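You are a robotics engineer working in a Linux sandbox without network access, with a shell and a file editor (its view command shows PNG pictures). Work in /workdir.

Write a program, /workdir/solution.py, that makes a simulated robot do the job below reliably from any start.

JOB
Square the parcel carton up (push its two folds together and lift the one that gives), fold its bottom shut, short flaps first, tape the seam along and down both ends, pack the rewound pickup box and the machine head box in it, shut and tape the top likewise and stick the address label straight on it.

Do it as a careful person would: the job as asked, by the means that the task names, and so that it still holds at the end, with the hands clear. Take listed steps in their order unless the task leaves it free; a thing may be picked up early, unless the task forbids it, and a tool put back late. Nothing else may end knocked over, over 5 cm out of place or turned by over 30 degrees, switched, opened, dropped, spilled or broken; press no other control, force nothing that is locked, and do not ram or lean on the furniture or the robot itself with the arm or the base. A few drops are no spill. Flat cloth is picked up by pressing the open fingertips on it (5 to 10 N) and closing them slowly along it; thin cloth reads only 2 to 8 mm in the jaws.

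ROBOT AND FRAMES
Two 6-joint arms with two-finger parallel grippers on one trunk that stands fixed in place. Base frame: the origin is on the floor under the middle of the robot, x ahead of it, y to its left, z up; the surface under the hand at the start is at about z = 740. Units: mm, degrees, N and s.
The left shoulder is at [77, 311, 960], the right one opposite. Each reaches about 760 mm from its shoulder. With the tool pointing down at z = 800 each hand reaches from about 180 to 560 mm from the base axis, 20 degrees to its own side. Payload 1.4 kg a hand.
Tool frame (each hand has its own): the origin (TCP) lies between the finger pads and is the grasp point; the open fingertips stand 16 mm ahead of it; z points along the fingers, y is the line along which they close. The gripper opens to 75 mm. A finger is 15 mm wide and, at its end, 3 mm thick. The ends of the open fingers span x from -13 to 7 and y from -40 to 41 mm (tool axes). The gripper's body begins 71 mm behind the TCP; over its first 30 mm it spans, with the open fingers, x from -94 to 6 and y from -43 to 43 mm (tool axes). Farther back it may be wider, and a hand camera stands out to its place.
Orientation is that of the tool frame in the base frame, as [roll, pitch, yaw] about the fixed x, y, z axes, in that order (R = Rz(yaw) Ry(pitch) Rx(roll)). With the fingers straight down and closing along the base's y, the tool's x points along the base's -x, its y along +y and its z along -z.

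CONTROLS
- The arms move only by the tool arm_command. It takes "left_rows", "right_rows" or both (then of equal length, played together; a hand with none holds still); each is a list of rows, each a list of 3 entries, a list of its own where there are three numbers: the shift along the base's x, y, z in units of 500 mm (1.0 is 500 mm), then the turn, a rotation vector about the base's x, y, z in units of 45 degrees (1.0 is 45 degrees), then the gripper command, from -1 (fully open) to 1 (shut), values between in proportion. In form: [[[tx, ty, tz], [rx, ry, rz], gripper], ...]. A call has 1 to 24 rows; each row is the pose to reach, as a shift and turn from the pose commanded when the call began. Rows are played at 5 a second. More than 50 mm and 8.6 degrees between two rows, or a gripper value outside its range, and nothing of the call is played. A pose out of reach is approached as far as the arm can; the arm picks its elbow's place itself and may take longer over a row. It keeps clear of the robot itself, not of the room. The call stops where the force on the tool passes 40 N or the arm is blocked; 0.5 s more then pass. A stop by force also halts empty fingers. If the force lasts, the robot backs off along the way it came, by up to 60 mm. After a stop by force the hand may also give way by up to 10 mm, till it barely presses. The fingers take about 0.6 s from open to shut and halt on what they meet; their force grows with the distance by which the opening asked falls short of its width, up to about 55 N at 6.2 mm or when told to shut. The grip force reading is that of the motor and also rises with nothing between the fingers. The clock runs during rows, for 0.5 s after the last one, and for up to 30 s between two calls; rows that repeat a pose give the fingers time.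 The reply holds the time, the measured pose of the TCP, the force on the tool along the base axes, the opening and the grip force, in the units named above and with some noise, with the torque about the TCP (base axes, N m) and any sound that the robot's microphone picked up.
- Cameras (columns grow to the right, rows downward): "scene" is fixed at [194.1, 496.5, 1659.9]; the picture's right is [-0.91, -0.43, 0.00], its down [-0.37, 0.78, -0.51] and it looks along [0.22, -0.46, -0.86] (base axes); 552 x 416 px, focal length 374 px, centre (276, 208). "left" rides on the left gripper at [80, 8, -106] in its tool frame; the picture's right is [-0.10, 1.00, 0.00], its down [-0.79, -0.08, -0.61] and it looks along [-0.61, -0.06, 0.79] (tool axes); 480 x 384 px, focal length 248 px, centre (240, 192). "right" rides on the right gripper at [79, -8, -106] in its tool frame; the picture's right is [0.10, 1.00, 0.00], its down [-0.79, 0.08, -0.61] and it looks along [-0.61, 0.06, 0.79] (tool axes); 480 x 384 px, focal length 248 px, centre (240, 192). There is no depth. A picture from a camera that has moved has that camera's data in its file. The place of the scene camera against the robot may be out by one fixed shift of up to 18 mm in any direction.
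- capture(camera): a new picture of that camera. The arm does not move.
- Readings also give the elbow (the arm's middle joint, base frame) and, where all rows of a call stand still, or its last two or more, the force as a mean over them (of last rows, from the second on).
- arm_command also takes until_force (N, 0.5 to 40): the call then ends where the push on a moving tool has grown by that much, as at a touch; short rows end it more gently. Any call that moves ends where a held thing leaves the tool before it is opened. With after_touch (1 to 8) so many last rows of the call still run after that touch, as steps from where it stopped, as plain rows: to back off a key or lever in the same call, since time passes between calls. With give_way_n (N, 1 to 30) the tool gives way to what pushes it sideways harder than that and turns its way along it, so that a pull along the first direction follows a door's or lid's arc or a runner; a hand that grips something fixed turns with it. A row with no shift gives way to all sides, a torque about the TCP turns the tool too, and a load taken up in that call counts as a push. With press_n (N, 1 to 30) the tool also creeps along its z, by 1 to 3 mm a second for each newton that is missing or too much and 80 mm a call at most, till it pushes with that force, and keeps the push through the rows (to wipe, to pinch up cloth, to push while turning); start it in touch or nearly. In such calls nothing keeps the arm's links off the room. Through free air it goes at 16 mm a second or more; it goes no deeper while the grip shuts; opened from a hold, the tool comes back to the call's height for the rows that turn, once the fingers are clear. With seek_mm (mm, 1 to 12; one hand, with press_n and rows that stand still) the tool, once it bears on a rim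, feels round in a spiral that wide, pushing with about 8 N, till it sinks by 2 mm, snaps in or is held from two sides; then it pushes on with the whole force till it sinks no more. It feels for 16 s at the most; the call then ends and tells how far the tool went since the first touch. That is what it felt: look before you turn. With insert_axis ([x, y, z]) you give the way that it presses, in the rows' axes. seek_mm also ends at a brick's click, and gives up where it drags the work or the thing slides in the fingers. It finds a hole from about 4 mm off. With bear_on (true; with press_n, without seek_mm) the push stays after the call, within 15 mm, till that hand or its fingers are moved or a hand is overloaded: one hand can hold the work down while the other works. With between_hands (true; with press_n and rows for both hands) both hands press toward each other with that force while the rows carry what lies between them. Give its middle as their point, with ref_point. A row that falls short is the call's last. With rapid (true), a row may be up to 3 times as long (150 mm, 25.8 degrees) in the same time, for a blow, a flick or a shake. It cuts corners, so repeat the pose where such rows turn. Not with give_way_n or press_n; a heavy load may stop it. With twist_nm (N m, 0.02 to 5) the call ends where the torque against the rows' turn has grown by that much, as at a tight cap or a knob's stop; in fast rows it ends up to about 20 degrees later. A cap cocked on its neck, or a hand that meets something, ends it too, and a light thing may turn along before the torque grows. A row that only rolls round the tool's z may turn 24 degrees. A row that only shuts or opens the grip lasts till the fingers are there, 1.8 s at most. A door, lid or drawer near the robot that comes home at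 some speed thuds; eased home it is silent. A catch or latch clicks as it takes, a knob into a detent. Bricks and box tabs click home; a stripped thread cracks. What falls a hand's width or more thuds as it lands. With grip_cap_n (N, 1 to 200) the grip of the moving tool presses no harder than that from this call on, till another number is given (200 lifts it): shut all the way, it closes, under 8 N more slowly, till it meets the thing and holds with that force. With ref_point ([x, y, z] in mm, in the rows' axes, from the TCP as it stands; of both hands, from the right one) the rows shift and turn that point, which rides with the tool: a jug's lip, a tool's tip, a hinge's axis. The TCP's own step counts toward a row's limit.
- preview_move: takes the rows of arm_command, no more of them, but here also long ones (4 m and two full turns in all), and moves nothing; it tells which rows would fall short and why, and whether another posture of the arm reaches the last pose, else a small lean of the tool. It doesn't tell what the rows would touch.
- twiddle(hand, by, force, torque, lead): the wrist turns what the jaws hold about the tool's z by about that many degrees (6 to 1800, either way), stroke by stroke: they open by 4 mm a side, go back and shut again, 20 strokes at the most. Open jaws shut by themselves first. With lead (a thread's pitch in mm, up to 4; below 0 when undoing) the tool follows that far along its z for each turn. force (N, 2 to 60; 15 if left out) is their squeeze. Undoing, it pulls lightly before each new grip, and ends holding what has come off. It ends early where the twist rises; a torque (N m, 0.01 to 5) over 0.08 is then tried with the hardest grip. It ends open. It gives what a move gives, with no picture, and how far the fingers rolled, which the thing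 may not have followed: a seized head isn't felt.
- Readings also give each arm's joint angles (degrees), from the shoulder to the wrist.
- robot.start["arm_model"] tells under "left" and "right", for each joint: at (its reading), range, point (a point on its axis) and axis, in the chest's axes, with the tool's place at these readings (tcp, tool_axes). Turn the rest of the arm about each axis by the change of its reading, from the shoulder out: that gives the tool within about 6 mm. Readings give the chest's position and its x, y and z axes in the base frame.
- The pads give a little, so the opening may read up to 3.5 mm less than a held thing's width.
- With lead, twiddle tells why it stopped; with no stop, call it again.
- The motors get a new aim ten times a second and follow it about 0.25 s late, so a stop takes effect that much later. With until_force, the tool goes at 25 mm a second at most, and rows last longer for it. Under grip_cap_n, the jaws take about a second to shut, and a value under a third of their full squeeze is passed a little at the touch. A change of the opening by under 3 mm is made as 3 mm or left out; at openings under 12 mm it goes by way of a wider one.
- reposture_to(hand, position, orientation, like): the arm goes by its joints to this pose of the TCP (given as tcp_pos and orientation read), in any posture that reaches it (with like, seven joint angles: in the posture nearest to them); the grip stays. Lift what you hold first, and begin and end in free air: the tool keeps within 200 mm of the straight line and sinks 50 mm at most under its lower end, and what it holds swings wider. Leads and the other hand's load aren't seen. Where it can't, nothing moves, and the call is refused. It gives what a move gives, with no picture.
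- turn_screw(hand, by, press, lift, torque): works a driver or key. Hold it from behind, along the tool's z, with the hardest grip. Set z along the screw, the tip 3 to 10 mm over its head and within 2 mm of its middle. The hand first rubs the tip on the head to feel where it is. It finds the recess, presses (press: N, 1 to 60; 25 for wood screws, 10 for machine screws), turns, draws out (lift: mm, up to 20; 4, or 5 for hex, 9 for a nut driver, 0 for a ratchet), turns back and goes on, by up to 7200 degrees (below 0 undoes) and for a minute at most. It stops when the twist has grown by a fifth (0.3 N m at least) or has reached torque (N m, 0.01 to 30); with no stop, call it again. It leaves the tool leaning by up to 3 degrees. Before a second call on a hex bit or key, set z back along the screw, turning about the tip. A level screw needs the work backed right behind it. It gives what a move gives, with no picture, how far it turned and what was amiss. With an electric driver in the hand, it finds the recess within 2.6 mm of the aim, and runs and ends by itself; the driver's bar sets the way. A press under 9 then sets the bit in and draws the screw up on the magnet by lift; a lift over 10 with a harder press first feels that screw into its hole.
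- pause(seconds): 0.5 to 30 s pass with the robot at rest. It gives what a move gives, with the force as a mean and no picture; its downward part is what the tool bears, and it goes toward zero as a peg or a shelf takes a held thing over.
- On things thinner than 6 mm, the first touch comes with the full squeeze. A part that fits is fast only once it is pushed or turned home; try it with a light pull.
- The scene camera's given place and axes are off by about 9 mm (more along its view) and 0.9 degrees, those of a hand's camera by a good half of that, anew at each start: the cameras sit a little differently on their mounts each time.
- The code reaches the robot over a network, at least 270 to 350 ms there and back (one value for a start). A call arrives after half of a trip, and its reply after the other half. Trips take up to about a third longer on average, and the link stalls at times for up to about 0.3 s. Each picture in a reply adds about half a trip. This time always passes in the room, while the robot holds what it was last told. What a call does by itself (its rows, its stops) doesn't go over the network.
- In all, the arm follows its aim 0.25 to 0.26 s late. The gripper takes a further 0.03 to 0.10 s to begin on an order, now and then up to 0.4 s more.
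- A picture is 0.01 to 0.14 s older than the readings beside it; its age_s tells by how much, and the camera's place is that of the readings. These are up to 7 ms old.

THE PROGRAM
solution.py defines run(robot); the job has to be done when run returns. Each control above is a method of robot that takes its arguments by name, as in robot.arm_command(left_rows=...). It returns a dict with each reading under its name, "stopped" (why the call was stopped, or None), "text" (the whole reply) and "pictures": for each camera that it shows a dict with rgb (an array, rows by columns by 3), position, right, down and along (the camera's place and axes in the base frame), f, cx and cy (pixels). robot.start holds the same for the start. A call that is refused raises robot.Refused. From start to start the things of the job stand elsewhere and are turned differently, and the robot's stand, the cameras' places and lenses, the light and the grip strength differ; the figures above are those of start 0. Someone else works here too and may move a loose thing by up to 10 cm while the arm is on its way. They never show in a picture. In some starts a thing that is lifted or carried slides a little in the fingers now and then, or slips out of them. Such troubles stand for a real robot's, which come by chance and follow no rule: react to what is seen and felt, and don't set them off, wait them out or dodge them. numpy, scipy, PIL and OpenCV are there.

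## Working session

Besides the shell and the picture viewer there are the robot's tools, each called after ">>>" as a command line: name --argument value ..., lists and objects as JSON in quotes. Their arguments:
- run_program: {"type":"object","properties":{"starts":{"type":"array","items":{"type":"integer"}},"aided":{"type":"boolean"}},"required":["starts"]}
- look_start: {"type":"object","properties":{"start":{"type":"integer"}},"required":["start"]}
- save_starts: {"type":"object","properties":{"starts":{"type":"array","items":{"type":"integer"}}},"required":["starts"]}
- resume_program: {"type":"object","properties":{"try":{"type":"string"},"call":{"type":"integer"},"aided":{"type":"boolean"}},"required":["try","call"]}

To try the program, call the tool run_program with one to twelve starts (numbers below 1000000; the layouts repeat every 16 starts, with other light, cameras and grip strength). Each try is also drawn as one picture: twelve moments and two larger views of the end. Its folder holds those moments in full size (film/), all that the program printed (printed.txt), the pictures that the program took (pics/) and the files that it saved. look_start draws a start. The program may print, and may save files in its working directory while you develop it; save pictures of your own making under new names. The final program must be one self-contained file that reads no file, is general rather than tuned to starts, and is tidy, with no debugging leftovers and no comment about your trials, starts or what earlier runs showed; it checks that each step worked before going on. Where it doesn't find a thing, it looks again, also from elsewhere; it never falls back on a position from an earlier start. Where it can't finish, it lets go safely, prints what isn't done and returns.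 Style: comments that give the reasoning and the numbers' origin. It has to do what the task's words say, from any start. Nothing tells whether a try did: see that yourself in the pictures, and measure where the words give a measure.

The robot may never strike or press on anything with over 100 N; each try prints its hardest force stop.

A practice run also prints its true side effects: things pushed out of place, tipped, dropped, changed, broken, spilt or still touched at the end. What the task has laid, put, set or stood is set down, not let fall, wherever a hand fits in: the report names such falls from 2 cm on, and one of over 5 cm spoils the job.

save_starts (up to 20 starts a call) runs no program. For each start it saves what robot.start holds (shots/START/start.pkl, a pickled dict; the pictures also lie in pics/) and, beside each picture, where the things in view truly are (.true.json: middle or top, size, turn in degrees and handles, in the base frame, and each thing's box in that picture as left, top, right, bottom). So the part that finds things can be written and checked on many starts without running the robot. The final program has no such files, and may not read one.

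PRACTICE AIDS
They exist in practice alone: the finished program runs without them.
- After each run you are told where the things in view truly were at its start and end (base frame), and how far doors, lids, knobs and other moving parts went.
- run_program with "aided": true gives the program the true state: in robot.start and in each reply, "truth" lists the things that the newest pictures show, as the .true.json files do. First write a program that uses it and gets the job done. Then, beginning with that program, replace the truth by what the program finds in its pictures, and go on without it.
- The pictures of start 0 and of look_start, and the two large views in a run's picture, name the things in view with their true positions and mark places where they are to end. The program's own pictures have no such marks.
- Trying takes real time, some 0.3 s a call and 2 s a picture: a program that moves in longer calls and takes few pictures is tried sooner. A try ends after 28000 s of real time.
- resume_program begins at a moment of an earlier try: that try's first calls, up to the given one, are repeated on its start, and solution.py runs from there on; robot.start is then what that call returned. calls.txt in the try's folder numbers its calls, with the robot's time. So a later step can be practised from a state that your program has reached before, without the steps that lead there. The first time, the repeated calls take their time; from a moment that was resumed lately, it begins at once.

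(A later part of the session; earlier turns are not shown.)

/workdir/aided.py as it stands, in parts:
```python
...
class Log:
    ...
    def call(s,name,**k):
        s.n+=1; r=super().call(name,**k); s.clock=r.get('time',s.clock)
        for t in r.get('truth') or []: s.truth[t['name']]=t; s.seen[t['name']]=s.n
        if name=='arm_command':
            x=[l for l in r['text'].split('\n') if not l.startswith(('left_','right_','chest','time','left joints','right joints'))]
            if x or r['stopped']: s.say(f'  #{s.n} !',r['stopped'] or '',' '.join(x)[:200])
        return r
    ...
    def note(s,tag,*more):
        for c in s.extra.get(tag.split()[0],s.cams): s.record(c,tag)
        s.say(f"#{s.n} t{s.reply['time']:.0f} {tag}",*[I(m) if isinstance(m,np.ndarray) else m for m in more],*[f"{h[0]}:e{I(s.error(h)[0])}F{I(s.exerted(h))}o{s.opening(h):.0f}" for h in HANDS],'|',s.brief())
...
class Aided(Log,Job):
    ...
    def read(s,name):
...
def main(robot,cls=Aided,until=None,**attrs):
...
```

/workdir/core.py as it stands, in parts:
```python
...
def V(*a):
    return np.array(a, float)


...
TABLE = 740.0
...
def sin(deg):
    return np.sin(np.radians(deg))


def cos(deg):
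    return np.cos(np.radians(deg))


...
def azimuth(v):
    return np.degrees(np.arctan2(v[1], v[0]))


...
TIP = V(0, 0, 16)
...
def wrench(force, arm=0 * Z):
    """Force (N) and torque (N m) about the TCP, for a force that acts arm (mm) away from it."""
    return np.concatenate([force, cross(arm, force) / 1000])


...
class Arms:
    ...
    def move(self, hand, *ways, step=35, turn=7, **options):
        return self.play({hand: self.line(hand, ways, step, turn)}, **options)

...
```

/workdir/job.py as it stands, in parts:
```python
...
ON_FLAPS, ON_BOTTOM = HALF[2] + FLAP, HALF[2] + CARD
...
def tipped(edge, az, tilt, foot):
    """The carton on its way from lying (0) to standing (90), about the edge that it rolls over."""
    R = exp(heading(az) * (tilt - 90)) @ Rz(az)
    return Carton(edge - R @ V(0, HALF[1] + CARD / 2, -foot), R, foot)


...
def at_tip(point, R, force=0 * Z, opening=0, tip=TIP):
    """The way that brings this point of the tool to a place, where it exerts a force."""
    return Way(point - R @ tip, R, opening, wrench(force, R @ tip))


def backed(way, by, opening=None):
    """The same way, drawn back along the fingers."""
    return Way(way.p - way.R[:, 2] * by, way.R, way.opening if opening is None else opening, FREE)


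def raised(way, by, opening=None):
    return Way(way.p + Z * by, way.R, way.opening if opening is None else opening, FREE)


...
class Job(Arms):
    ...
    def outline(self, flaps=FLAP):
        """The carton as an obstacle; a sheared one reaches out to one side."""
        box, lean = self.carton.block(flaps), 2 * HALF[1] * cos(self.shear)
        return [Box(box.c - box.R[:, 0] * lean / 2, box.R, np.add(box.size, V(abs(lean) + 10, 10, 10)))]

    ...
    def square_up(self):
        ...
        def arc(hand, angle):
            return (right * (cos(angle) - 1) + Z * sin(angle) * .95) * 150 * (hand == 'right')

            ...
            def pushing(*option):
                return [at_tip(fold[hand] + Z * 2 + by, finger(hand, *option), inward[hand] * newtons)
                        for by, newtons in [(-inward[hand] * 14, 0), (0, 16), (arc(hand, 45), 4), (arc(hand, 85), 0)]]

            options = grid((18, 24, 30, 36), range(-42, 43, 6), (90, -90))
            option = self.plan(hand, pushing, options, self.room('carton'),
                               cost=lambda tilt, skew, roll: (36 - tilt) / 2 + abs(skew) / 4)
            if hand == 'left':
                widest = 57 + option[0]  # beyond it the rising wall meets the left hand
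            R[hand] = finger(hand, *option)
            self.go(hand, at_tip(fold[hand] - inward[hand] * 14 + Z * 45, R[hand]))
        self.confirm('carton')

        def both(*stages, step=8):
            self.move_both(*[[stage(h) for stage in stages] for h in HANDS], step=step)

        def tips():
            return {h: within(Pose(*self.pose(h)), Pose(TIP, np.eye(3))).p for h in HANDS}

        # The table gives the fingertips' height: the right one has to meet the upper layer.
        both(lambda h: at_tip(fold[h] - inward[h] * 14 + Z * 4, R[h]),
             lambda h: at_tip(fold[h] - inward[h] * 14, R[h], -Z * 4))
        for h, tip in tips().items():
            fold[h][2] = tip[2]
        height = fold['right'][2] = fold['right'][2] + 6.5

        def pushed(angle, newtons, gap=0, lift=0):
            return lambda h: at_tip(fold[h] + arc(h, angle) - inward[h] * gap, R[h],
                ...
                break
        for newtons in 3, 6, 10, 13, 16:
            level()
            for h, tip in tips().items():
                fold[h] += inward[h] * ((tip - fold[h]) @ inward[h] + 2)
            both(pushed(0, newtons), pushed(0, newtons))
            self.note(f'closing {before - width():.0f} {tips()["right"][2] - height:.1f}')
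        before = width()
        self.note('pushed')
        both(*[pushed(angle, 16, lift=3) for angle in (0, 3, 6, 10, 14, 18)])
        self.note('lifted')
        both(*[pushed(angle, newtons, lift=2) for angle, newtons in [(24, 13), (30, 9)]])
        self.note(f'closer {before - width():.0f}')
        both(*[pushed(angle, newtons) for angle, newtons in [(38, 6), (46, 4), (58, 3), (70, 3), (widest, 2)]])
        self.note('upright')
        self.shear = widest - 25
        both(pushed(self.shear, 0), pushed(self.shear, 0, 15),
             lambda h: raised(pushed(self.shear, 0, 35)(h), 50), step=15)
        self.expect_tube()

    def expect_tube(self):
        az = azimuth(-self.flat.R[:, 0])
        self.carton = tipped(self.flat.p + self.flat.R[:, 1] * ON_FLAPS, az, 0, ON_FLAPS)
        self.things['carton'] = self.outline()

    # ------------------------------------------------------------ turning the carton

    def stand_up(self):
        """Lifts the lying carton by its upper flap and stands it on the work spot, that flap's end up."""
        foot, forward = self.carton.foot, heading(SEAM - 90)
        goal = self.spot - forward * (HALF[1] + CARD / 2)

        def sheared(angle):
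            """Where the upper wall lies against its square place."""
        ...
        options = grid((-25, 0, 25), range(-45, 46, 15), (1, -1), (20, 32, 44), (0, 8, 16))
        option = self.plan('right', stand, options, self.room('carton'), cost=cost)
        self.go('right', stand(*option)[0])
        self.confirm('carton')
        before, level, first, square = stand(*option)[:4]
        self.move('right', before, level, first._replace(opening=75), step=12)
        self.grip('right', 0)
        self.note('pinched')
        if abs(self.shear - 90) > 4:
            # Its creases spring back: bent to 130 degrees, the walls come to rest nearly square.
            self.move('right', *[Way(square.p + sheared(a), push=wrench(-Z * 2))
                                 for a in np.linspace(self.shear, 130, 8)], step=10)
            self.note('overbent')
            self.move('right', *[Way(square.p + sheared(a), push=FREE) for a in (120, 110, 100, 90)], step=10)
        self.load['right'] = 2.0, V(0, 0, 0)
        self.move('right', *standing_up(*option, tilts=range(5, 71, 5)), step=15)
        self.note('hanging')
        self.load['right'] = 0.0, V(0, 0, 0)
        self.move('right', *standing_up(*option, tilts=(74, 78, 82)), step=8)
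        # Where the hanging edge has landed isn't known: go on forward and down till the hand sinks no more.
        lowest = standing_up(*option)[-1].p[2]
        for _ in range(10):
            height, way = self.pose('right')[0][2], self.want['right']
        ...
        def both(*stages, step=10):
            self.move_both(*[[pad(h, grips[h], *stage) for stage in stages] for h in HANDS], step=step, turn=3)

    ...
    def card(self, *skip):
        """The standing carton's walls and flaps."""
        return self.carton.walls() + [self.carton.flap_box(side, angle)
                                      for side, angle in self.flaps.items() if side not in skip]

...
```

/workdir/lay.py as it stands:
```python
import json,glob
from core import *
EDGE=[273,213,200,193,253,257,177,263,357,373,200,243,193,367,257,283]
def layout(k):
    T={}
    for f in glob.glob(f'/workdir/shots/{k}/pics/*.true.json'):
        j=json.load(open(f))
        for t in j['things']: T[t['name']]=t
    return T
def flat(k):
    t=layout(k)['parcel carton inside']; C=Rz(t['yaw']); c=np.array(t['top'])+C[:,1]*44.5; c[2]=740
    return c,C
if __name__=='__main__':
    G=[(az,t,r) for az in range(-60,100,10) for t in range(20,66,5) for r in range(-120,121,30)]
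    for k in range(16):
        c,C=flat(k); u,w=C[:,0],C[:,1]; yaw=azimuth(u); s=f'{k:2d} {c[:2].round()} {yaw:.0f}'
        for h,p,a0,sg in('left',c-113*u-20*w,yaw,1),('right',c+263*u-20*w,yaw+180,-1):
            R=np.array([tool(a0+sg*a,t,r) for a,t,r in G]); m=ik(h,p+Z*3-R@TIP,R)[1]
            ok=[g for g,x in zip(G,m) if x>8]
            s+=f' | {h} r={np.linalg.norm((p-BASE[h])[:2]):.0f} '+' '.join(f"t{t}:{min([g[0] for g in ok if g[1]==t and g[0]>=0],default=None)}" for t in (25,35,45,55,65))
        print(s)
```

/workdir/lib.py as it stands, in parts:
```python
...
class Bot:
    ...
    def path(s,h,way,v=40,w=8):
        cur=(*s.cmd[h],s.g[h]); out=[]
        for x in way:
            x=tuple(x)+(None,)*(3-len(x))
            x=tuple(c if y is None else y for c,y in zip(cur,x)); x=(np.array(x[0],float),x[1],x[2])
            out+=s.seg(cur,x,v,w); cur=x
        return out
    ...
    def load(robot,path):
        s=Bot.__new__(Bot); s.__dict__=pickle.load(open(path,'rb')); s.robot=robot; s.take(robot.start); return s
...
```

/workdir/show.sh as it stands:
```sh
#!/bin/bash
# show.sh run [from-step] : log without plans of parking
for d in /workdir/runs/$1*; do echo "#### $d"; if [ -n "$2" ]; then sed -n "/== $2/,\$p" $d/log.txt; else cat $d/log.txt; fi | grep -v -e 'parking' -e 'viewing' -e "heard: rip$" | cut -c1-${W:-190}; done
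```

View /workdir/v/a.png

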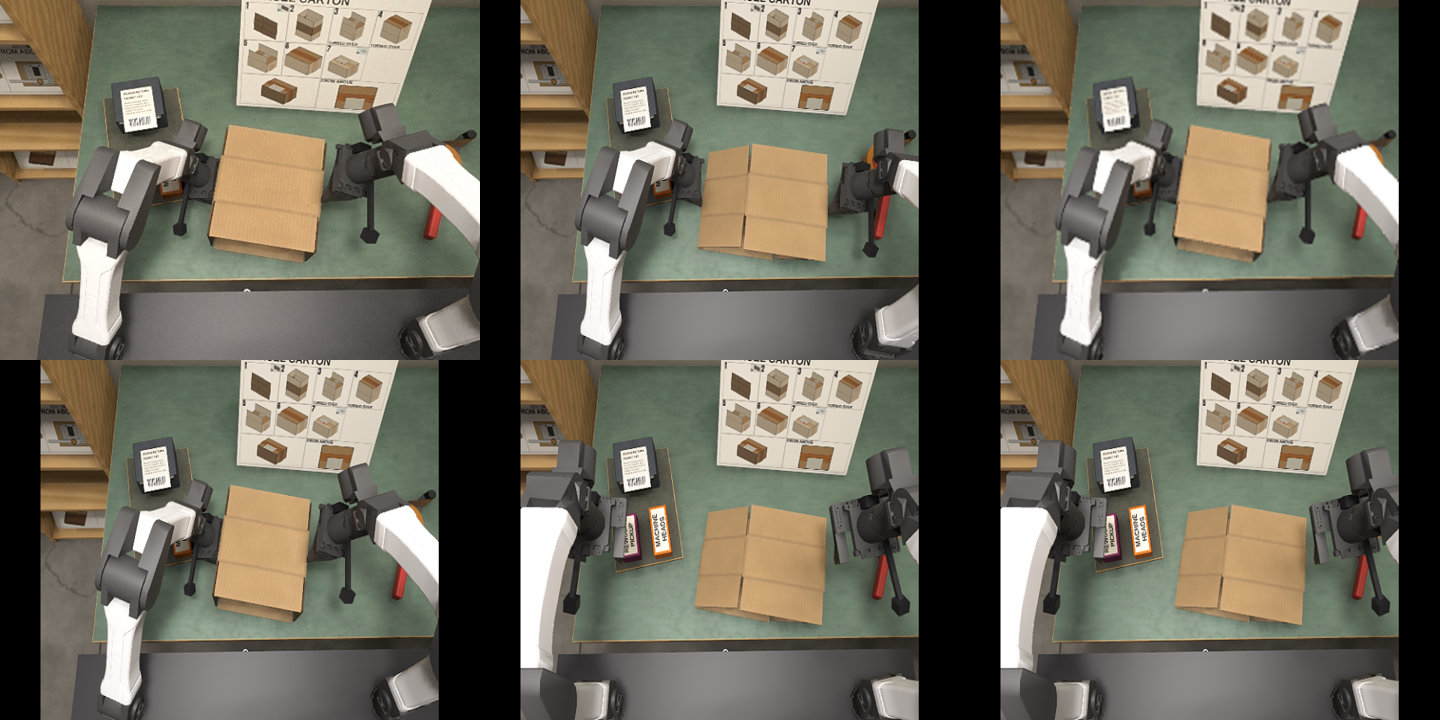

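```bash
cd /workdir; python3 - <<'E'
s=open('job.py').read()
a=s.index("        # The table gives the fingertips' height")
b=s.index("        self.note('pushed')")
s=s[:a]+'''        # The left fingertip stands on the table as a stop. The right one has to meet the upper layer.
        both(lambda h: at_tip(fold[h] - inward[h] * 12 + Z * 4, R[h]),
             lambda h: at_tip(fold[h] - inward[h] * 12, R[h], -Z * 4))
        fold = tips()
        height = fold['right'][2] = fold['right'][2] + 6.5

        def pushed(angle, newtons, gap=0, lift=0):
            return lambda h: at_tip(fold[h] + arc(h, angle) - inward[h] * gap, R[h],
                                    inward[h] * newtons + Z * (lift if h == 'right' else -3))

        def width():
            return (tips()['right'] - tips()['left']) @ right

        def level():
            fold['right'][2] += .7 * (height - tips()['right'][2])

        # A push made before both tips touch would swing the right one up over the card.
        both(pushed(0, 0), pushed(0, 0))
        for step in 10, 10, 8, 8, 8, 8, 8, 8:
            before = width()
            level()
            fold['right'] += inward['right'] * step
            both(pushed(0, 0), step=4)
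            self.note(f'closing {before - width():.0f} {tips()["right"][2] - height:.1f}')
            if before - width() < step / 2 and width() < 390:
                break
        for newtons in 4, 8, 12, 16:
            level()
            for h, tip in tips().items():
                fold[h] += inward[h] * ((tip - fold[h]) @ inward[h] + 2)
            both(pushed(0, newtons), pushed(0, newtons))
            self.note(f'closing {width():.0f} {tips()["right"][2] - height:.1f}')
        before = width()
'''+s[b:]
s=s.replace("""        self.shear = widest - 25
""","""        self.shear = widest - 25
        for i in range(3):
            self.call('pause', seconds=1); self.note('closing wait')
        for a in range(widest, 30, -8):
            both(pushed(a, 0), pushed(a, 0)); self.note(f'closing {a}')
""")
open('job.py','w').write(s)
E
cat > solution.py <<'E'
import sys; sys.path.insert(0,'/workdir')
from aided import *
def run(robot): main(robot,until='stand1')
E
```

```text
(no output)
```

>>> resume_program --try "runs/063_start3" --call 15 --aided true

```text
start 3: the program ran to its end; ended at 107 s after 44 calls; force stops 0; side effects: none; picture: runs/066_start3/film.png
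truly, at the start (base frame, mm): parcel carton middle [375.0, -42.0, 742.0], turned -99.0 degrees; rewound pickup box middle [441.0, 300.0, 772.0], turned 10.0 degrees; parcel carton inside top [331.0, -35.0, 818.0], turned -99.0 degrees; machine head box middle [458.0, 211.0, 769.0], turned 10.0 degrees; address label middle [602.0, 283.0, 827.0], turned -80.0 degrees; parcel carton front bottom flap middle [288.0, -28.0, 742.0], turned to 0.0 degrees (shut 90.0, open 0.0); parcel carton left bottom flap middle [297.0, 6.0, 748.0], turned to 0.0 degrees (shut 90.0, open 0.0); parcel carton left wall middle [381.0, -7.0, 748.0], turned to 2.0 degrees (shut 90.0, open 0.0); parcel carton back bottom flap middle [264.0, -176.0, 751.0], turned to 0.0 degrees (shut 90.0, open 0.0); parcel carton back wall middle [352.0, -190.0, 751.0], turned to 178.0 degrees (shut 90.0, open 0.0); parcel carton front top flap middle [463.0, -56.0, 742.0], turned to 0.0 degrees (shut 90.0, open 0.0); parcel carton left top flap middle [465.0, -20.0, 748.0], turned to 0.0 degrees (shut 90.0, open 0.0); parcel carton back top flap middle [439.0, -204.0, 751.0], turned to 0.0 degrees (shut 90.0, open 0.0); olive work board middle [536.0, 271.0, 746.0], turned -80.0 degrees; label feeder middle [628.0, 288.0, 789.0], turned -80.0 degrees; red tape gun middle [434.0, -450.0, 769.0], turned -22.0 degrees
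truly, at the end (base frame, mm): parcel carton middle [379.0, -5.0, 742.0], turned -99.0 degrees; rewound pickup box middle [441.0, 300.0, 772.0], turned 10.0 degrees; parcel carton inside top [335.0, 2.0, 818.0], turned -99.0 degrees; machine head box middle [458.0, 211.0, 769.0], turned 10.0 degrees; address label middle [602.0, 283.0, 827.0], turned -80.0 degrees; parcel carton back wall middle [361.0, -118.0, 843.0], turned to 139.7 degrees (shut 90.0, open 0.0); parcel carton back bottom flap middle [273.0, -104.0, 843.0], turned to 0.0 degrees (shut 90.0, open 0.0); parcel carton right wall middle [352.0, -172.0, 791.0], turned to 40.3 degrees (shut 90.0, open 0.0); parcel carton right bottom flap middle [268.0, -158.0, 791.0], turned to -0.0 degrees (shut 90.0, open 0.0); parcel carton back top flap middle [449.0, -133.0, 843.0], turned to 0.0 degrees (shut 90.0, open 0.0); parcel carton right top flap middle [436.0, -185.0, 791.0], turned to -0.0 degrees (shut 90.0, open 0.0); parcel carton left bottom flap middle [304.0, 62.0, 794.0], turned to 0.0 degrees (shut 90.0, open 0.0); parcel carton left wall middle [388.0, 48.0, 794.0], turned to 40.3 degrees (shut 90.0, open 0.0); olive work board middle [536.0, 271.0, 746.0], turned -80.0 degrees; red tape gun middle [434.0, -450.0, 769.0], turned -22.0 degrees; parcel carton left top flap middle [472.0, 34.0, 794.0], turned to 0.0 degrees (shut 90.0, open 0.0)
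truly, parts that move: parcel carton front bottom flap turns from 90 (shut) to 0 (open) degrees: 0 at the start, 0 to 0.1 on the way, 0.1 at the end; parcel carton left bottom flap turns from 90 (shut) to 0 (open) degrees: 0 at the start, 0 to 0 on the way, 0 at the end; parcel carton left wall turns from 90 (shut) to 0 (open) degrees: 2 at the start, 2 to 92.6 on the way, 40.3 at the end; parcel carton back bottom flap turns from 90 (shut) to 0 (open) degrees: 0 at the start, 0 to 0 on the way, 0 at the end; parcel carton back wall turns from 90 (shut) to 0 (open) degrees: 178 at the start, 87.4 to 178 on the way, 139.7 at the end; parcel carton front top flap turns from 90 (shut) to 0 (open) degrees: 0 at the start, 0 to 0 on the way, 0 at the end; parcel carton left top flap turns from 90 (shut) to 0 (open) degrees: 0 at the start, 0 to 0 on the way, 0 at the end; parcel carton back top flap turns from 90 (shut) to 0 (open) degrees: 0 at the start, 0 to 0 on the way, 0 at the end
```

```bash
cd /workdir; ./show.sh 066 square | head -40
```

```text
#### /workdir/runs/066_start3
== square call 15 t31 real 0
   plan left pushing (30, -6, -90) 22
   plan right pushing (24, 0, 90) 24
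#26 t52 closing 9 0.9 l:e[1 1 1]F[0 -0 -4]o0 r:e[-1 -1 -2]F[0 -0 1]o0 |  in[331 -35 818] y-99 t0
#27 t54 closing 10 1.1 l:e[1 1 1]F[0 -0 -4]o0 r:e[-2 -1 -1]F[0 0 0]o0 |  in[331 -35 818] y-99 t0
#28 t55 closing 8 -0.0 l:e[1 1 1]F[0 -0 -4]o0 r:e[-3 -1 -1]F[0 -0 1]o0 |  in[332 -27 819] y-99 t0
#29 t57 closing 7 0.6 l:e[1 1 1]F[0 -0 -4]o0 r:e[-2 -2 -1]F[0 0 -0]o0 |  in[333 -19 819] y-99 t0
#30 t58 closing 4 -0.3 l:e[1 1 1]F[0 -0 -4]o0 r:e[-2 -5 -1]F[1 1 -1]o0 |  in[334 -16 819] y-99 t0
#31 t60 closing 0 -1.7 l:e[1 1 1]F[0 -0 -4]o0 r:e[-3 -12 -2]F[1 4 -2]o0 |  in[334 -16 820] y-99 t1
#32 t61 closing 363 1.4 l:e[-0 -0 2]F[-1 -4 -4]o0 r:e[1 -1 -1]F[1 4 0]o0 |  in[336 -16 821] y-99 t1
#33 t63 closing 361 0.3 l:e[-0 1 2]F[-1 -9 -4]o0 r:e[2 -1 -1]F[1 8 0]o0 |  in[336 -16 821] y-99 t1
#34 t64 closing 358 0.5 l:e[-0 1 2]F[-2 -13 -4]o0 r:e[2 -1 -1]F[2 12 0]o0 |  in[336 -16 821] y-98 t1
#35 t66 closing 356 0.7 l:e[-0 1 3]F[-2 -16 -5]o0 r:e[3 -2 0]F[2 16 -0]o0 |  in[336 -16 821] y-98 t1
#36 t66 pushed l:e[-0 1 3]F[-2 -16 -5]o0 r:e[3 -2 0]F[2 16 -0]o0 |  in[336 -16 821] y-98 t1
#38 t69 lifted l:e[-0 1 3]F[-2 -16 -5]o0 r:e[6 1 7]F[2 16 -2]o0 | lW=23 in[336 -17 820] y-98 t1
#40 t71 closer 20 l:e[0 3 2]F[-1 -10 -5]o0 r:e[5 -0 5]F[1 9 -1]o0 | lW=34 in[336 -17 820] y-98 t1
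#42 t76 upright l:e[1 5 1]F[-0 -4 -5]o0 r:e[1 3 3]F[0 2 -1]o0 | lW=92 in[333 -18 822] y-100 t1
#43 t79 closing wait l:e[1 5 1]F[-0 -4 -5]o0 r:e[1 3 3]F[0 2 -1]o0 | lW=93 in[333 -18 822] y-100 t1
#44 t81 closing wait l:e[1 5 1]F[-0 -4 -5]o0 r:e[1 3 3]F[0 2 -1]o0 | lW=93 in[333 -18 822] y-100 t1
#45 t83 closing wait l:e[1 5 1]F[-0 -4 -5]o0 r:e[1 3 3]F[0 2 -1]o0 | lW=93 in[333 -18 822] y-100 t1
#46 t84 closing 87 l:e[1 5 1]F[0 -2 -5]o0 r:e[-1 -1 2]F[0 1 -1]o0 | lW=91 in[333 -18 821] y-100 t1
#47 t86 closing 79 l:e[1 5 1]F[0 -2 -5]o0 r:e[0 2 3]F[0 0 -2]o0 | lW=85 in[333 -18 821] y-100 t1
#48 t87 closing 71 l:e[1 5 1]F[0 -2 -5]o0 r:e[-1 1 4]F[1 1 -2]o0 | lW=76 in[333 -17 820] y-100 t1
#49 t89 closing 63 l:e[1 5 1]F[0 -2 -5]o0 r:e[-1 -1 4]F[1 2 -3]o0 | lW=67 in[333 -17 820] y-100 t1
#50 t91 closing 55 l:e[1 5 1]F[0 -2 -5]o0 r:e[-2 -2 4]F[1 2 -3]o0 | lW=58 in[333 -17 819] y-100 t0
#51 t92 closing 47 l:e[1 5 1]F[0 -2 -5]o0 r:e[-2 -2 4]F[1 2 -3]o0 | lW=50 in[333 -16 819] y-99 t0
#52 t94 closing 39 l:e[1 5 1]F[0 -2 -5]o0 r:e[-2 -4 2]F[1 2 -3]o0 | lW=41 in[333 -16 819] y-99 t0
#53 t96 closing 31 l:e[1 5 1]F[0 -2 -5]o0 r:e[-3 -2 3]F[1 2 -3]o0 | lW=34 in[333 -16 819] y-99 t0
== find1 call 54 t99 real 108
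   found [379 -5 818] az 81 off [4 37 0] shear 40.3 lW=40 in[335 2 818] y-99 t0
== stand1 call 59 t107 real 121
```

```bash
cd /workdir; cut -c1-130 runs/013_start3/printed.txt | head -40; for r in 014 020 022 023 024 025 026 027; do echo == $r; grep -i -E "wall|lW|W=" runs/${r}_*/printed.txt | cut -c1-150 | head -8; done 2>/dev/null | head -50
```

```text
#32 t43 l p [393.7  70.9 761.1] err [ 3.5 19.7 -7.9] [ 4.2 -0.1  1.4] F [ 2.4  6.  -0.5] op 0.0 q [ 20  45 104  18  58  24]
#32 t43 r p [ 358.7 -270.   853.5] err [  4.4 -19.6  -8.2] [-4.8 -1.6 -0.3] F [ 0.8 -8.6  2.9] op 0.0 q [-13  24 113  45  54  -4]
    backB=-0 backT=0 backW=139 frontB=1 frontT=0 leftB=-0 leftT=0 leftW=41 rightB=0 [381.0, -42.0, 742.0] -96.0 0
#33 t46 l p [393.5  72.5 760.3] err [ 1.4  9.2 -3.1] [ 2.  -0.1  0.5] F [-2.   2.4  2.2] op 0.0 q [ 20  44 104  18  58  24]
#33 t46 r p [ 366.9 -204.8  896.9] err [ 2.8 -6.9  3.3] [-1.  -0.4 -0.8] F [-0.3 -3.8  4.4] op 0.0 q [ -2  18 111  46  54  11]
    backB=-0 backT=0 backW=106 frontB=1 frontT=0 leftB=-0 leftT=0 leftW=74 rightB=0 [381.0, -43.0, 743.0] -96.0 1
#34 t49 l p [393.5  72.5 760.3] err [ 1.4  9.2 -3.1] [ 2.  -0.1  0.5] F [-1.2  3.1  2.1] op 0.0 q [ 20  44 104  18  58  24]
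#34 t49 r p [ 373.1 -146.9  902.8] err [ 3.3 -2.6  3.9] [ 0.6 -1.1 -0.2] F [-0.4 -1.4  1.7] op 0.0 q [  8  17 111  39  54  21]
    backB=-0 backT=0 backW=83 frontB=1 frontT=0 leftB=-0 leftT=0 leftW=97 rightB=0 [381.0, -43.0, 743.0] -96.0 1
== saved sq call 35
#36 t52 r p [ 363.2 -213.2  897.7] err [ 0.8  0.7 -1.2] [ 0.4 -0.8  0.1] F [-2.7  1.3 -0.7] op 0.0 q [ -3  18 112  47  53   7]
    backB=-0 backT=0 backW=109 frontB=1 frontT=0 leftB=-0 leftT=0 leftW=71 rightB=0 rightT=-0 rightW=71 [381.0, -43.0, 742.0] -96.
#37 t54 r p [ 370.6 -143.9  903.9] err [0.8 0.4 5. ] [ 0.8 -0.5 -0.1] F [-1.3 -3.4  1.9] op 0.0 q [  8  17 111  39  54  22]
#38 t57 l p [393.5  72.4 760.3] err [ 1.4  9.1 -3.1] [ 1.9 -0.   0.5] F [-0.6  2.4  0.1] op 0.0 q [ 20  44 104  18  58  24]
#38 t57 r p [ 372.9 -105.7  892.7] err [-1.4 -4.2  2.2] [-0.8 -0.2 -0.4] F [-1.1 -2.8  1.4] op 0.0 q [ 15  19 111  34  57  29]
    backB=-0 backT=0 backW=62 frontB=1 frontT=0 leftB=-0 leftT=0 leftW=118 rightB=0 rightT=-0 rightW=118 [375.0, -70.0, 746.0] -97
#40 t61 r p [ 362.1 -191.4  904.9] err [-1.7  9.6 14.4] [ 3.7  0.1 -0.1] F [-1.4 -0.6  5.4] op 0.0 q [ -1  17 112  46  50  11]
    backB=-0 backT=0 backW=99 frontB=1 frontT=0 leftB=-0 leftT=0 leftW=81 rightB=0 rightT=-0 rightW=81 [375.0, -69.0, 742.0] -97.0
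#41 t64 r p [ 374.3 -102.7  896.1] err [ 0.  -1.2  5.6] [ 0.8  0.1 -0. ] F [-2.1 -1.7  1.8] op 0.0 q [ 15  20 110  34  56  29]
#42 t66 l p [395.2  68.4 761.2] err [ 3.1  5.1 -2.2] [ 1.3 -0.6  0.5] F [-0.6  1.8 -0.7] op 0.0 q [ 20  45 104  17  58  24]
#42 t66 r p [379.6 -60.8 873.4] err [ 0.9 -1.2  7.2] [ 0.8 -0.1 -0.1] F [-1.7 -1.7  3.3] op 0.0 q [ 21  24 110  26  57  36]
    backB=-0 backT=0 backW=45 frontB=1 frontT=0 leftB=-0 leftT=0 leftW=135 rightB=0 rightT=-0 rightW=135 [369.0, -101.0, 749.0] -9
#44 t71 r p [ 365.6 -166.4  905.2] err [-0.5 12.6 19. ] [5.4 0.1 0. ] F [-1.9  0.2  5.5] op 0.0 q [  3  18 112  42  48  16]
    backB=-0 backT=0 backW=92 frontB=1 frontT=0 leftB=-0 leftT=0 leftW=88 rightB=0 rightT=-0 rightW=88 [370.0, -100.0, 742.0] -98.
    backB=-0 backT=0 backW=93 frontB=1 frontT=0 leftB=-0 leftT=0 leftW=87 rightB=0 rightT=-0 rightW=88 [370.0, -100.0, 742.0] -98.
== saved end call 46
== 014
== 020
    backB=-0 backT=0 backW=100 frontB=1 frontT=0 leftB=-0 leftT=0 leftW=80 rightB=0 rightT=-0 rightW=80 [370.0, -100.0, 742.0] -98.0 0
    backB=-0 backT=0 backW=88 frontB=1 frontT=0 leftB=-0 leftT=0 leftW=93 rightB=0 rightT=-0 rightW=93 [365.0, -99.0, 742.0] -102.0 0
    backB=-0 backT=0 backW=86 frontB=1 frontT=0 leftB=-0 leftT=0 leftW=94 rightB=0 rightT=-0 rightW=94 [365.0, -102.0, 742.0] -104.0 0
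    backB=-0 backT=0 backW=85 frontB=1 frontT=0 leftB=-0 leftT=0 leftW=95 rightB=0 rightT=-0 rightW=95 [365.0, -105.0, 742.0] -105.0 0
    backB=-0 backT=0 backW=84 frontB=1 frontT=0 leftB=-0 leftT=0 leftW=96 rightB=0 rightT=-0 rightW=96 [365.0, -108.0, 742.0] -105.0 0
    backB=-0 backT=0 backW=81 frontB=1 frontT=0 leftB=-0 leftT=0 leftW=99 rightB=0 rightT=-0 rightW=99 [365.0, -113.0, 744.0] -106.0 1
    backB=-0 backT=0 backW=69 frontB=1 frontT=0 leftB=-0 leftT=0 leftW=111 rightB=0 rightT=-0 rightW=111 [366.0, -120.0, 760.0] -108.0 10
{'name': 'parcel carton left wall', 'centre': [405.0, -2.0, 854.0], 'moves': 'turns', 'axis': [-0.95, 0.31, 0.0], 'pivot': [409.0, 10.0, 928.0], 'now'
== 022
== 023
== 024
    bB=-0 bT=0 bW=100 fB=1 fT=0 lB=-0 lT=0 lW=80 rB=0 rT=-0 rW=80 [370.0, -100.0, 742.0] -98.0 0
    bB=-0 bT=0 bW=101 fB=1 fT=0 lB=-0 lT=0 lW=79 rB=0 rT=-0 rW=79 [370.0, -101.0, 742.0] -98.0 0
    bB=-0 bT=0 bW=101 fB=1 fT=0 lB=-0 lT=0 lW=79 rB=0 rT=-0 rW=79 [369.0, -101.0, 745.0] -99.0 2
    bB=-0 bT=0 bW=103 fB=1 fT=0 lB=-0 lT=0 lW=77 rB=0 rT=-0 rW=77 [369.0, -101.0, 750.0] -99.0 4
    bB=-0 bT=0 bW=106 fB=1 fT=0 lB=-0 lT=0 lW=74 rB=0 rT=-0 rW=74 [368.0, -100.0, 755.0] -99.0 7
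    bB=-0 bT=0 bW=110 fB=1 fT=0 lB=-0 lT=0 lW=70 rB=0 rT=-0 rW=70 [369.0, -99.0, 763.0] -99.0 11
    bB=-0 bT=0 bW=110 fB=1 fT=0 lB=-0 lT=0 lW=70 rB=0 rT=-0 rW=70 [369.0, -98.0, 764.0] -99.0 11
== 025
    bB=-0 bT=0 bW=100 fB=1 fT=0 lB=-0 lT=0 lW=80 rB=0 rT=-0 rW=80 [370.0, -100.0, 742.0] -98.0 0
    bB=-23 bT=0 bW=108 fB=1 fT=2 lB=-0 lT=0 lW=72 rB=0 rT=-0 rW=72 [377.0, -94.0, 744.0] -103.0 2
    bB=-16 bT=0 bW=109 fB=1 fT=3 lB=-0 lT=0 lW=71 rB=0 rT=-0 rW=71 [333.0, -86.0, 804.0] -98.0 31
    bB=-15 bT=0 bW=110 fB=1 fT=3 lB=-0 lT=0 lW=70 rB=0 rT=-0 rW=70 [330.0, -97.0, 836.0] -94.0 50
    bB=-2 bT=0 bW=113 fB=1 fT=3 lB=-0 lT=-2 lW=67 rB=0 rT=0 rW=67 [364.0, -102.0, 855.0] -92.0 71
    bB=-7 bT=0 bW=113 fB=1 fT=3 lB=-0 lT=-1 lW=67 rB=0 rT=0 rW=67 [341.0, -100.0, 843.0] -93.0 55
== 026
    bB=0 bT=0 bW=178 fB=0 fT=0 lB=0 lT=0 lW=2 rB=0 rT=-0 rW=72 [375.0, -40.0, 742.0] -99.0 0
    bB=0 bT=0 bW=178 fB=0 fT=0 lB=0 lT=0 lW=2 rB=0 rT=-0 rW=72 [376.0, -39.0, 742.0] -99.0 0
    bB=0 bT=0 bW=178 fB=0 fT=0 lB=0 lT=0 lW=2 rB=0 rT=-0 rW=72 [376.0, -36.0, 742.0] -99.0 0
    bB=0 bT=0 bW=178 fB=0 fT=0 lB=-0 lT=0 lW=2 rB=0 rT=-0 rW=72 [345.0, -25.0, 746.0] -117.0 2
    bB=0 bT=0 bW=178 fB=0 fT=0 lB=-0 lT=0 lW=2 rB=0 rT=-0 rW=72 [345.0, -25.0, 745.0] -117.0 2
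    bB=0 bT=0 bW=178 fB=0 fT=0 lB=-0 lT=0 lW=2 rB=0 rT=-0 rW=72 [345.0, -25.0, 745.0] -117.0 2
    bB=0 bT=0 bW=178 fB=0 fT=0 lB=-0 lT=0 lW=2 rB=0 rT=-0 rW=72 [344.0, -25.0, 745.0] -116.0 2
    bB=0 bT=0 bW=178 fB=0 fT=0 lB=-0 lT=0 lW=2 rB=0 rT=-0 rW=72 [344.0, -25.0, 745.0] -116.0 2
== 027
    bB=-23 bT=0 bW=99 fB=1 fT=2 lB=-0 lT=0 lW=81 rB=0 rT=-0 rW=81 [383.0, -85.0, 743.0] -104.0 2
    bB=-24 bT=0 bW=83 fB=1 fT=1 lB=-0 lT=0 lW=97 rB=0 rT=-0 rW=97 [383.0, -85.0, 743.0] -103.0 1
    bB=-24 bT=0 bW=68 fB=1 fT=1 lB=-0 lT=0 lW=112 rB=0 rT=-0 rW=112 [384.0, -86.0, 742.0] -103.0 0
    bB=-25 bT=0 bW=93 fB=1 fT=1 lB=-0 lT=0 lW=87 rB=0 rT=-0 rW=87 [383.0, -86.0, 743.0] -103.0 1
    bB=-13 bT=0 bW=98 fB=1 fT=2 lB=-0 lT=0 lW=82 rB=0 rT=-0 rW=82 [311.0, -83.0, 817.0] -98.0 37
    bB=-12 bT=0 bW=98 fB=1 fT=2 lB=-0 lT=0 lW=82 rB=0 rT=-0 rW=82 [290.0, -122.0, 852.0] -93.0 57
    bB=-6 bT=0 bW=98 fB=1 fT=2 lB=-0 lT=0 lW=82 rB=0 rT=-0 rW=82 [311.0, -133.0, 859.0] -91.0 76
    bB=8 bT=0 bW=100 fB=1 fT=2 lB=-0 lT=0 lW=80 rB=0 rT=-0 rW=80 [295.0, -129.0, 866.0] -91.0 90
```

```bash
cd /workdir; python3 - <<'E'
s=open('job.py').read()
a=s.index("        both(*[pushed(angle, newtons) for angle, newtons in [(38, 6)")
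b=s.index("    # ------------------------------------------------------------ turning the carton")
s=s[:a]+'''        both(*[pushed(angle, newtons) for angle, newtons in [(38, 6), (46, 4), (58, 3), (70, 3)]])

        # The creases spring back by some 50 degrees, so the walls are bent on to 135. The left wall
        # comes to lean on the left hand's body, 96 mm up, and the carton's foot slides from under it.
        def slide(angle):
            return 96 * max(0, cos(leaning) / sin(leaning) - cos(angle) / sin(angle))

        def over(angle, inward_by, up, newtons):
            return lambda h: raised(pushed(angle, 0, slide(angle) - inward_by)(h), up)._replace(
                push=wrench(inward[h] * newtons, R[h] @ TIP)) if h == 'right' else pushed(0, 2)(h)

        for stage in (85, 0, 0, 3), (97, 0, 0, 3), (108, 4, 0, 3), (114, 22, 5, 2), (124, 35, 3, 1), (135, 45, -3, 0):
            both(over(*stage))
            self.note(f'closing {stage}')
        self.note('overbent')
        both(over(135, 45, 30, 0), over(135, 30, 75, 0), step=8)
        self.move('left', backed(self.want['left'], 70), step=15)
        self.shear = 86
        az = azimuth(-right)
        self.carton = tipped(V(*(fold['left'] + right * (113 + slide(135)) + ahead * (15 + ON_FLAPS))[:2], TABLE),
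                             az, 0, ON_FLAPS)
        self.things['carton'] = self.outline()

'''+s[b:]
s=s.replace("widest = 57 + option[0]  # beyond it the rising wall meets the left hand","leaning = 64 + option[0]  # at this angle the rising wall meets the left hand's body")
a=s.index("        if abs(self.shear - 90) > 4:")
b=s.index("        self.load['right'] = 2.0, V(0, 0, 0)")
s=s[:a]+s[b:]
open('job.py','w').write(s)
E
sed -i "s/until='stand1'/until='turn gun'/" solution.py; sed -n '/def stand_up/,/def swing/p' job.py | sed -n 28,45p
```

```text
        options = grid((-25, 0, 25), range(-45, 46, 15), (1, -1), (20, 32, 44), (0, 8, 16))
        option = self.plan('right', stand, options, self.room('carton'), cost=cost)
        self.go('right', stand(*option)[0])
        self.confirm('carton')
        before, level, first, square = stand(*option)[:4]
        self.move('right', before, level, first._replace(opening=75), step=12)
        self.grip('right', 0)
        self.note('pinched')
        self.load['right'] = 2.0, V(0, 0, 0)
        self.move('right', *standing_up(*option, tilts=range(5, 71, 5)), step=15)
        self.note('hanging')
        self.load['right'] = 0.0, V(0, 0, 0)
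        self.move('right', *standing_up(*option, tilts=(74, 78, 82)), step=8)
        # Where the hanging edge has landed isn't known: go on forward and down till the hand sinks no more.
        lowest = standing_up(*option)[-1].p[2]
        for _ in range(10):
            height, way = self.pose('right')[0][2], self.want['right']
```

>>> run_program --starts '[3,0]' --aided true

```text
start 3: the program ran to its end; ended at 139 s after 79 calls; force stops 0; side effects: none; picture: runs/067_start3/film.png
truly, at the start (base frame, mm): parcel carton middle [375.0, -42.0, 742.0], turned -99.0 degrees; rewound pickup box middle [441.0, 300.0, 772.0], turned 10.0 degrees; parcel carton inside top [331.0, -35.0, 818.0], turned -99.0 degrees; machine head box middle [458.0, 211.0, 769.0], turned 10.0 degrees; address label middle [602.0, 283.0, 827.0], turned -80.0 degrees; parcel carton front bottom flap middle [288.0, -28.0, 742.0], turned to 0.0 degrees (shut 90.0, open 0.0); parcel carton left bottom flap middle [297.0, 6.0, 748.0], turned to 0.0 degrees (shut 90.0, open 0.0); parcel carton left wall middle [381.0, -7.0, 748.0], turned to 2.0 degrees (shut 90.0, open 0.0); parcel carton back bottom flap middle [264.0, -176.0, 751.0], turned to 0.0 degrees (shut 90.0, open 0.0); parcel carton back wall middle [352.0, -190.0, 751.0], turned to 178.0 degrees (shut 90.0, open 0.0); parcel carton front top flap middle [463.0, -56.0, 742.0], turned to 0.0 degrees (shut 90.0, open 0.0); parcel carton left top flap middle [465.0, -20.0, 748.0], turned to 0.0 degrees (shut 90.0, open 0.0); parcel carton back top flap middle [439.0, -204.0, 751.0], turned to 0.0 degrees (shut 90.0, open 0.0); olive work board middle [536.0, 271.0, 746.0], turned -80.0 degrees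; label feeder middle [628.0, 288.0, 789.0], turned -80.0 degrees; red tape gun middle [434.0, -450.0, 769.0], turned -22.0 degrees
truly, at the end (base frame, mm): parcel carton middle [365.0, -148.0, 866.0], turned -47.0 degrees; rewound pickup box middle [441.0, 300.0, 772.0], turned 10.0 degrees; parcel carton inside top [422.0, -96.0, 911.0], turned -47.0 degrees; machine head box middle [458.0, 211.0, 769.0], turned 10.0 degrees; address label middle [602.0, 283.0, 827.0], turned -80.0 degrees; parcel carton back bottom flap middle [489.0, -60.0, 955.0], turned to 2.3 degrees (shut 90.0, open 0.0); parcel carton left bottom flap middle [352.0, -21.0, 951.0], turned to -0.0 degrees (shut 90.0, open 0.0); parcel carton front bottom flap middle [365.0, -148.0, 955.0], turned to 0.1 degrees (shut 90.0, open 0.0); parcel carton back wall middle [490.0, -59.0, 866.0], turned to 97.0 degrees (shut 90.0, open 0.0); parcel carton left wall middle [352.0, -21.0, 866.0], turned to 83.0 degrees (shut 90.0, open 0.0); parcel carton right wall middle [503.0, -186.0, 866.0], turned to 83.0 degrees (shut 90.0, open 0.0); parcel carton back top flap middle [490.0, -59.0, 778.0], turned to 0.0 degrees (shut 90.0, open 0.0); parcel carton left top flap middle [353.0, -21.0, 782.0], turned to 0.5 degrees (shut 90.0, open 0.0); parcel carton front top flap middle [366.0, -147.0, 778.0], turned to 1.9 degrees (shut 90.0, open 0.0); parcel carton right top flap middle [503.0, -186.0, 782.0], turned to 0.0 degrees (shut 90.0, open 0.0); olive work board middle [536.0, 271.0, 746.0], turned -80.0 degrees
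truly, parts that move: parcel carton front bottom flap turns from 90 (shut) to 0 (open) degrees: 0 at the start, 0 to 0.2 on the way, 0.1 at the end; parcel carton left bottom flap turns from 90 (shut) to 0 (open) degrees: 0 at the start, 0 to 0 on the way, -0 at the end; parcel carton left wall turns from 90 (shut) to 0 (open) degrees: 2 at the start, 2 to 135 on the way, 83 at the end; parcel carton back bottom flap turns from 90 (shut) to 0 (open) degrees: 0 at the start, -18.2 to 18.8 on the way, 2.3 at the end; parcel carton back wall turns from 90 (shut) to 0 (open) degrees: 178 at the start, 45 to 178 on the way, 97 at the end; parcel carton front top flap turns from 90 (shut) to 0 (open) degrees: 0 at the start, 0 to 11.2 on the way, 1.9 at the end; parcel carton left top flap turns from 90 (shut) to 0 (open) degrees: 0 at the start, 0 to 0.5 on the way, 0.5 at the end; parcel carton back top flap turns from 90 (shut) to 0 (open) degrees: 0 at the start, 0 to 0 on the way, 0 at the end

start 0: the program ran to its end; ended at 105 s after 58 calls; force stops 0; side effects: none; picture: runs/067_start0/film.png
truly, at the start (base frame, mm): rewound pickup box middle [609.0, 105.0, 772.0], turned -174.0 degrees; parcel carton inside top [478.0, -128.0, 818.0], turned -108.0 degrees; machine head box middle [600.0, 195.0, 769.0], turned -174.0 degrees; address label middle [450.0, 135.0, 827.0], turned 96.0 degrees; parcel carton back bottom flap middle [390.0, -257.0, 751.0], turned to 0.0 degrees (shut 90.0, open 0.0); parcel carton front bottom flap middle [436.0, -114.0, 742.0], turned to 0.0 degrees (shut 90.0, open 0.0); parcel carton left bottom flap middle [450.0, -82.0, 748.0], turned to 0.0 degrees (shut 90.0, open 0.0); parcel carton back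 wall middle [474.0, -284.0, 751.0], turned to 178.0 degrees (shut 90.0, open 0.0); parcel carton left wall middle [531.0, -108.0, 748.0], turned to 2.0 degrees (shut 90.0, open 0.0); label feeder middle [424.0, 132.0, 789.0], turned 96.0 degrees; parcel carton back top flap middle [559.0, -311.0, 751.0], turned to 0.0 degrees (shut 90.0, open 0.0); parcel carton front top flap middle [605.0, -169.0, 742.0], turned to 0.0 degrees (shut 90.0, open 0.0); parcel carton left top flap middle [612.0, -134.0, 748.0], turned to 0.0 degrees (shut 90.0, open 0.0); olive work board middle [517.0, 141.0, 746.0], turned 96.0 degrees
truly, at the end (base frame, mm): parcel carton middle [588.0, -76.0, 742.0], turned -92.0 degrees; rewound pickup box middle [609.0, 106.0, 772.0], turned -174.0 degrees; parcel carton inside top [543.0, -75.0, 818.0], turned -92.0 degrees; machine head box middle [600.0, 195.0, 769.0], turned -174.0 degrees; olive work board middle [517.0, 142.0, 746.0], turned 96.0 degrees; red tape gun middle [528.0, -529.0, 769.0], turned 0.0 degrees; parcel carton right bottom flap middle [498.0, -259.0, 744.0], turned to -0.1 degrees (shut 90.0, open 0.0); parcel carton back bottom flap middle [495.0, -223.0, 751.0], turned to 0.5 degrees (shut 90.0, open 0.0); parcel carton back wall middle [584.0, -226.0, 751.0], turned to 178.0 degrees (shut 90.0, open 0.0)
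truly, parts that move: parcel carton back bottom flap turns from 90 (shut) to 0 (open) degrees: 0 at the start, 0 to 2 on the way, 0.5 at the end; parcel carton front bottom flap turns from 90 (shut) to 0 (open) degrees: 0 at the start, 0 to 1 on the way, 0.8 at the end; parcel carton left bottom flap turns from 90 (shut) to 0 (open) degrees: 0 at the start, -0.7 to 0 on the way, -0.7 at the end; parcel carton back wall turns from 90 (shut) to 0 (open) degrees: 178 at the start, 175.8 to 178 on the way, 178 at the end; parcel carton left wall turns from 90 (shut) to 0 (open) degrees: 2 at the start, 2 to 4.2 on the way, 2 at the end; parcel carton back top flap turns from 90 (shut) to 0 (open) degrees: 0 at the start, 0 to 0.2 on the way, 0.2 at the end; parcel carton front top flap turns from 90 (shut) to 0 (open) degrees: 0 at the start, 0 to 0.2 on the way, 0.2 at the end; parcel carton left top flap turns from 90 (shut) to 0 (open) degrees: 0 at the start, 0 to 0.1 on the way, 0.1 at the end
failed in find1
```

```bash
cd /workdir; ./show.sh 067 square | grep -v -E 'closing [0-9-]' | head -70
```

```text
#### /workdir/runs/067_start0
== square call 16 t29 real 48
   plan left pushing (18, -36, -90) 4
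   plan right pushing (36, -6, 90) 24
#38 t66 pushed l:e[-34 -47 15]F[0 -1 -1]o0 r:e[29 -6 12]F[-0 13 -1]o0 | lW=4 in[521 -84 818] y-100 t0
#40 t69 lifted l:e[-34 -48 17]F[0 -1 -1]o0 r:e[28 -10 9]F[-1 12 2]o0 |  in[521 -73 832] y-100 t7
#42 t72 closer 47 l:e[-35 -43 9]F[0 -1 -2]o0 r:e[9 32 14]F[-0 0 3]o0 |  in[539 -78 819] y-91 t0
#44 t78 closing (85, 0, 0, 3) l:e[-20 -8 -13]F[0 0 -1]o0 r:e[-1 11 3]F[0 -0 0]o0 |  in[539 -78 819] y-91 t0
#45 t79 closing (97, 0, 0, 3) l:e[-20 -8 -13]F[0 0 -1]o0 r:e[1 10 8]F[1 1 -1]o0 |  in[539 -78 819] y-91 t0
#46 t80 closing (108, 4, 0, 3) l:e[-20 -8 -13]F[0 0 -1]o0 r:e[1 10 7]F[1 1 -1]o0 |  in[539 -78 819] y-91 t0
#47 t82 closing (114, 22, 5, 2) l:e[-17 -5 -13]F[0 0 -1]o0 r:e[0 -1 6]F[1 3 -2]o0 |  in[540 -77 818] y-91 t0
#48 t83 closing (124, 35, 3, 1) l:e[-13 -1 -13]F[0 -0 -1]o0 r:e[3 -9 12]F[2 5 -5]o0 |  in[543 -75 818] y-92 t0
#49 t85 closing (135, 45, -3, 0) l:e[-13 -1 -13]F[0 -0 -1]o0 r:e[1 -1 3]F[0 1 -1]o0 |  in[543 -75 818] y-92 t0
#50 t85 overbent l:e[-13 -1 -13]F[0 -0 -1]o0 r:e[1 -1 3]F[0 1 -1]o0 |  in[543 -75 818] y-92 t0
== find1 call 52 t90 real 192
   found [587 -77 818] az 88 off [141 292 0] shear 2.0  in[543 -75 818] y-92 t0
Traceback (most recent call last):
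  File "/workdir/aided.py", line 108, in main
    try: step(); break
         ~~~~^^
  File "/workdir/aided.py", line 95, in find_carton
    if s.shear<40: raise Trouble('flat')
                   ^^^^^^^^^^^^^^^^^^^^^
job.Trouble: flat

#### /workdir/runs/067_start3
== square call 15 t31 real 52
   plan left pushing (30, -6, -90) 22
   plan right pushing (24, 0, 90) 24
#35 t64 pushed l:e[-0 1 2]F[-2 -16 -4]o0 r:e[4 -2 0]F[2 16 -1]o0 |  in[336 -17 819] y-99 t0
#37 t67 lifted l:e[-0 1 2]F[-2 -16 -4]o0 r:e[5 1 6]F[2 16 -1]o0 | lW=22 in[337 -17 819] y-99 t0
#39 t70 closer 21 l:e[0 3 1]F[-1 -10 -5]o0 r:e[6 1 6]F[1 10 -2]o0 | lW=34 in[337 -17 819] y-99 t0
#41 t76 closing (85, 0, 0, 3) l:e[1 4 1]F[-0 -4 -5]o0 r:e[1 4 5]F[0 2 -2]o0 | lW=90 in[334 -18 821] y-100 t0
#42 t77 closing (97, 0, 0, 3) l:e[1 4 1]F[-0 -4 -5]o0 r:e[-3 -2 1]F[1 4 -1]o0 | lW=106 in[327 -36 823] y-101 t1
#43 t78 closing (108, 4, 0, 3) l:e[1 4 1]F[-0 -4 -5]o0 r:e[-5 -4 -1]F[1 4 -1]o0 | lW=117 in[319 -48 825] y-103 t3
#44 t80 closing (114, 22, 5, 2) l:e[1 5 1]F[-0 -4 -5]o0 r:e[-11 -15 -5]F[1 5 -1]o0 | lW=127 in[313 -61 832] y-104 t4
#45 t81 closing (124, 35, 3, 1) l:e[1 5 1]F[-0 -4 -5]o0 r:e[-14 -21 -5]F[2 7 -3]o0 | lW=135 in[306 -66 832] y-106 t7
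#46 t83 closing (135, 45, -3, 0) l:e[1 5 1]F[-0 -4 -5]o0 r:e[-14 -22 17]F[2 11 -15]o0 | lW=135 in[306 -65 832] y-106 t7
#47 t83 overbent l:e[1 5 1]F[-0 -4 -5]o0 r:e[-14 -22 17]F[2 11 -15]o0 | lW=135 in[306 -65 832] y-106 t7
== find1 call 49 t88 real 181
   found [354 -62 818] az 73 off [-9 62 0] shear 87.5 lW=88 in[311 -49 818] y-107 t0
== stand1 call 54 t96 real 198
   plan right stand (25, 0, -1, 44, 8) 9
#63 t111 pinched l:e[-1 -1 0]F[0 0 -0]o75 r:e[8 -4 7]F[-3 1 -1]o6 | bB=-18 fT=5 lW=81 in[311 -49 818] y-107 t5
#65 t117 hanging l:e[-1 -0 0]F[0 0 -0]o75 r:e[7 7 18]F[2 0 -5]o2 | fT=6 lW=80 in[342 -153 925] y-54 t54
#67 t122 landing l:e[-1 -0 1]F[0 0 -1]o75 r:e[16 14 17]F[-1 -2 -3]o2 | bB=7 fT=11 lW=84 in[342 -153 925] y-54 t72
#68 t123 landing l:e[-1 -0 1]F[0 0 -1]o75 r:e[12 10 15]F[-0 -2 -3]o2 | bB=6 fT=10 lW=84 in[390 -124 925] y-54 t73
#69 t124 landing l:e[-1 -0 1]F[0 0 -1]o75 r:e[9 8 14]F[0 -1 -3]o2 | bB=7 fT=8 lW=84 in[395 -120 925] y-54 t74
#70 t126 landing l:e[-1 -0 1]F[0 0 -1]o75 r:e[7 7 12]F[0 -1 -3]o2 | bB=8 fT=7 lW=84 in[400 -116 925] y-54 t75
#71 t127 landing l:e[-1 -0 1]F[0 0 -1]o75 r:e[6 6 11]F[0 -1 -3]o2 | bB=9 fT=6 lW=84 in[407 -112 925] y-54 t78
#72 t128 landing l:e[-1 -0 1]F[0 0 -1]o75 r:e[5 5 10]F[1 -1 -2]o2 | bB=11 fT=6 lW=84 in[413 -107 923] y-54 t80
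#73 t130 landing l:e[-1 -0 1]F[0 0 -1]o75 r:e[4 4 10]F[1 -1 -2]o2 | bB=13 fT=5 lW=84 in[419 -102 922] y-54 t82
#74 t131 landing l:e[-1 -0 1]F[0 0 -1]o75 r:e[2 3 9]F[1 -1 -2]o2 | bB=15 fT=5 lW=84 in[426 -97 920] y-54 t85
#75 t132 landing l:e[-1 -0 1]F[0 0 -1]o75 r:e[2 3 9]F[1 -1 -2]o2 | bB=17 fT=4 lW=84 in[434 -92 917] y-54 t87
#76 t134 landing l:e[-1 -0 1]F[0 0 -1]o75 r:e[1 2 8]F[1 -0 -2]o2 | bB=19 fT=3 lW=84 in[441 -87 914] y-54 t90
== turn gun call 79 t138 real 296
```

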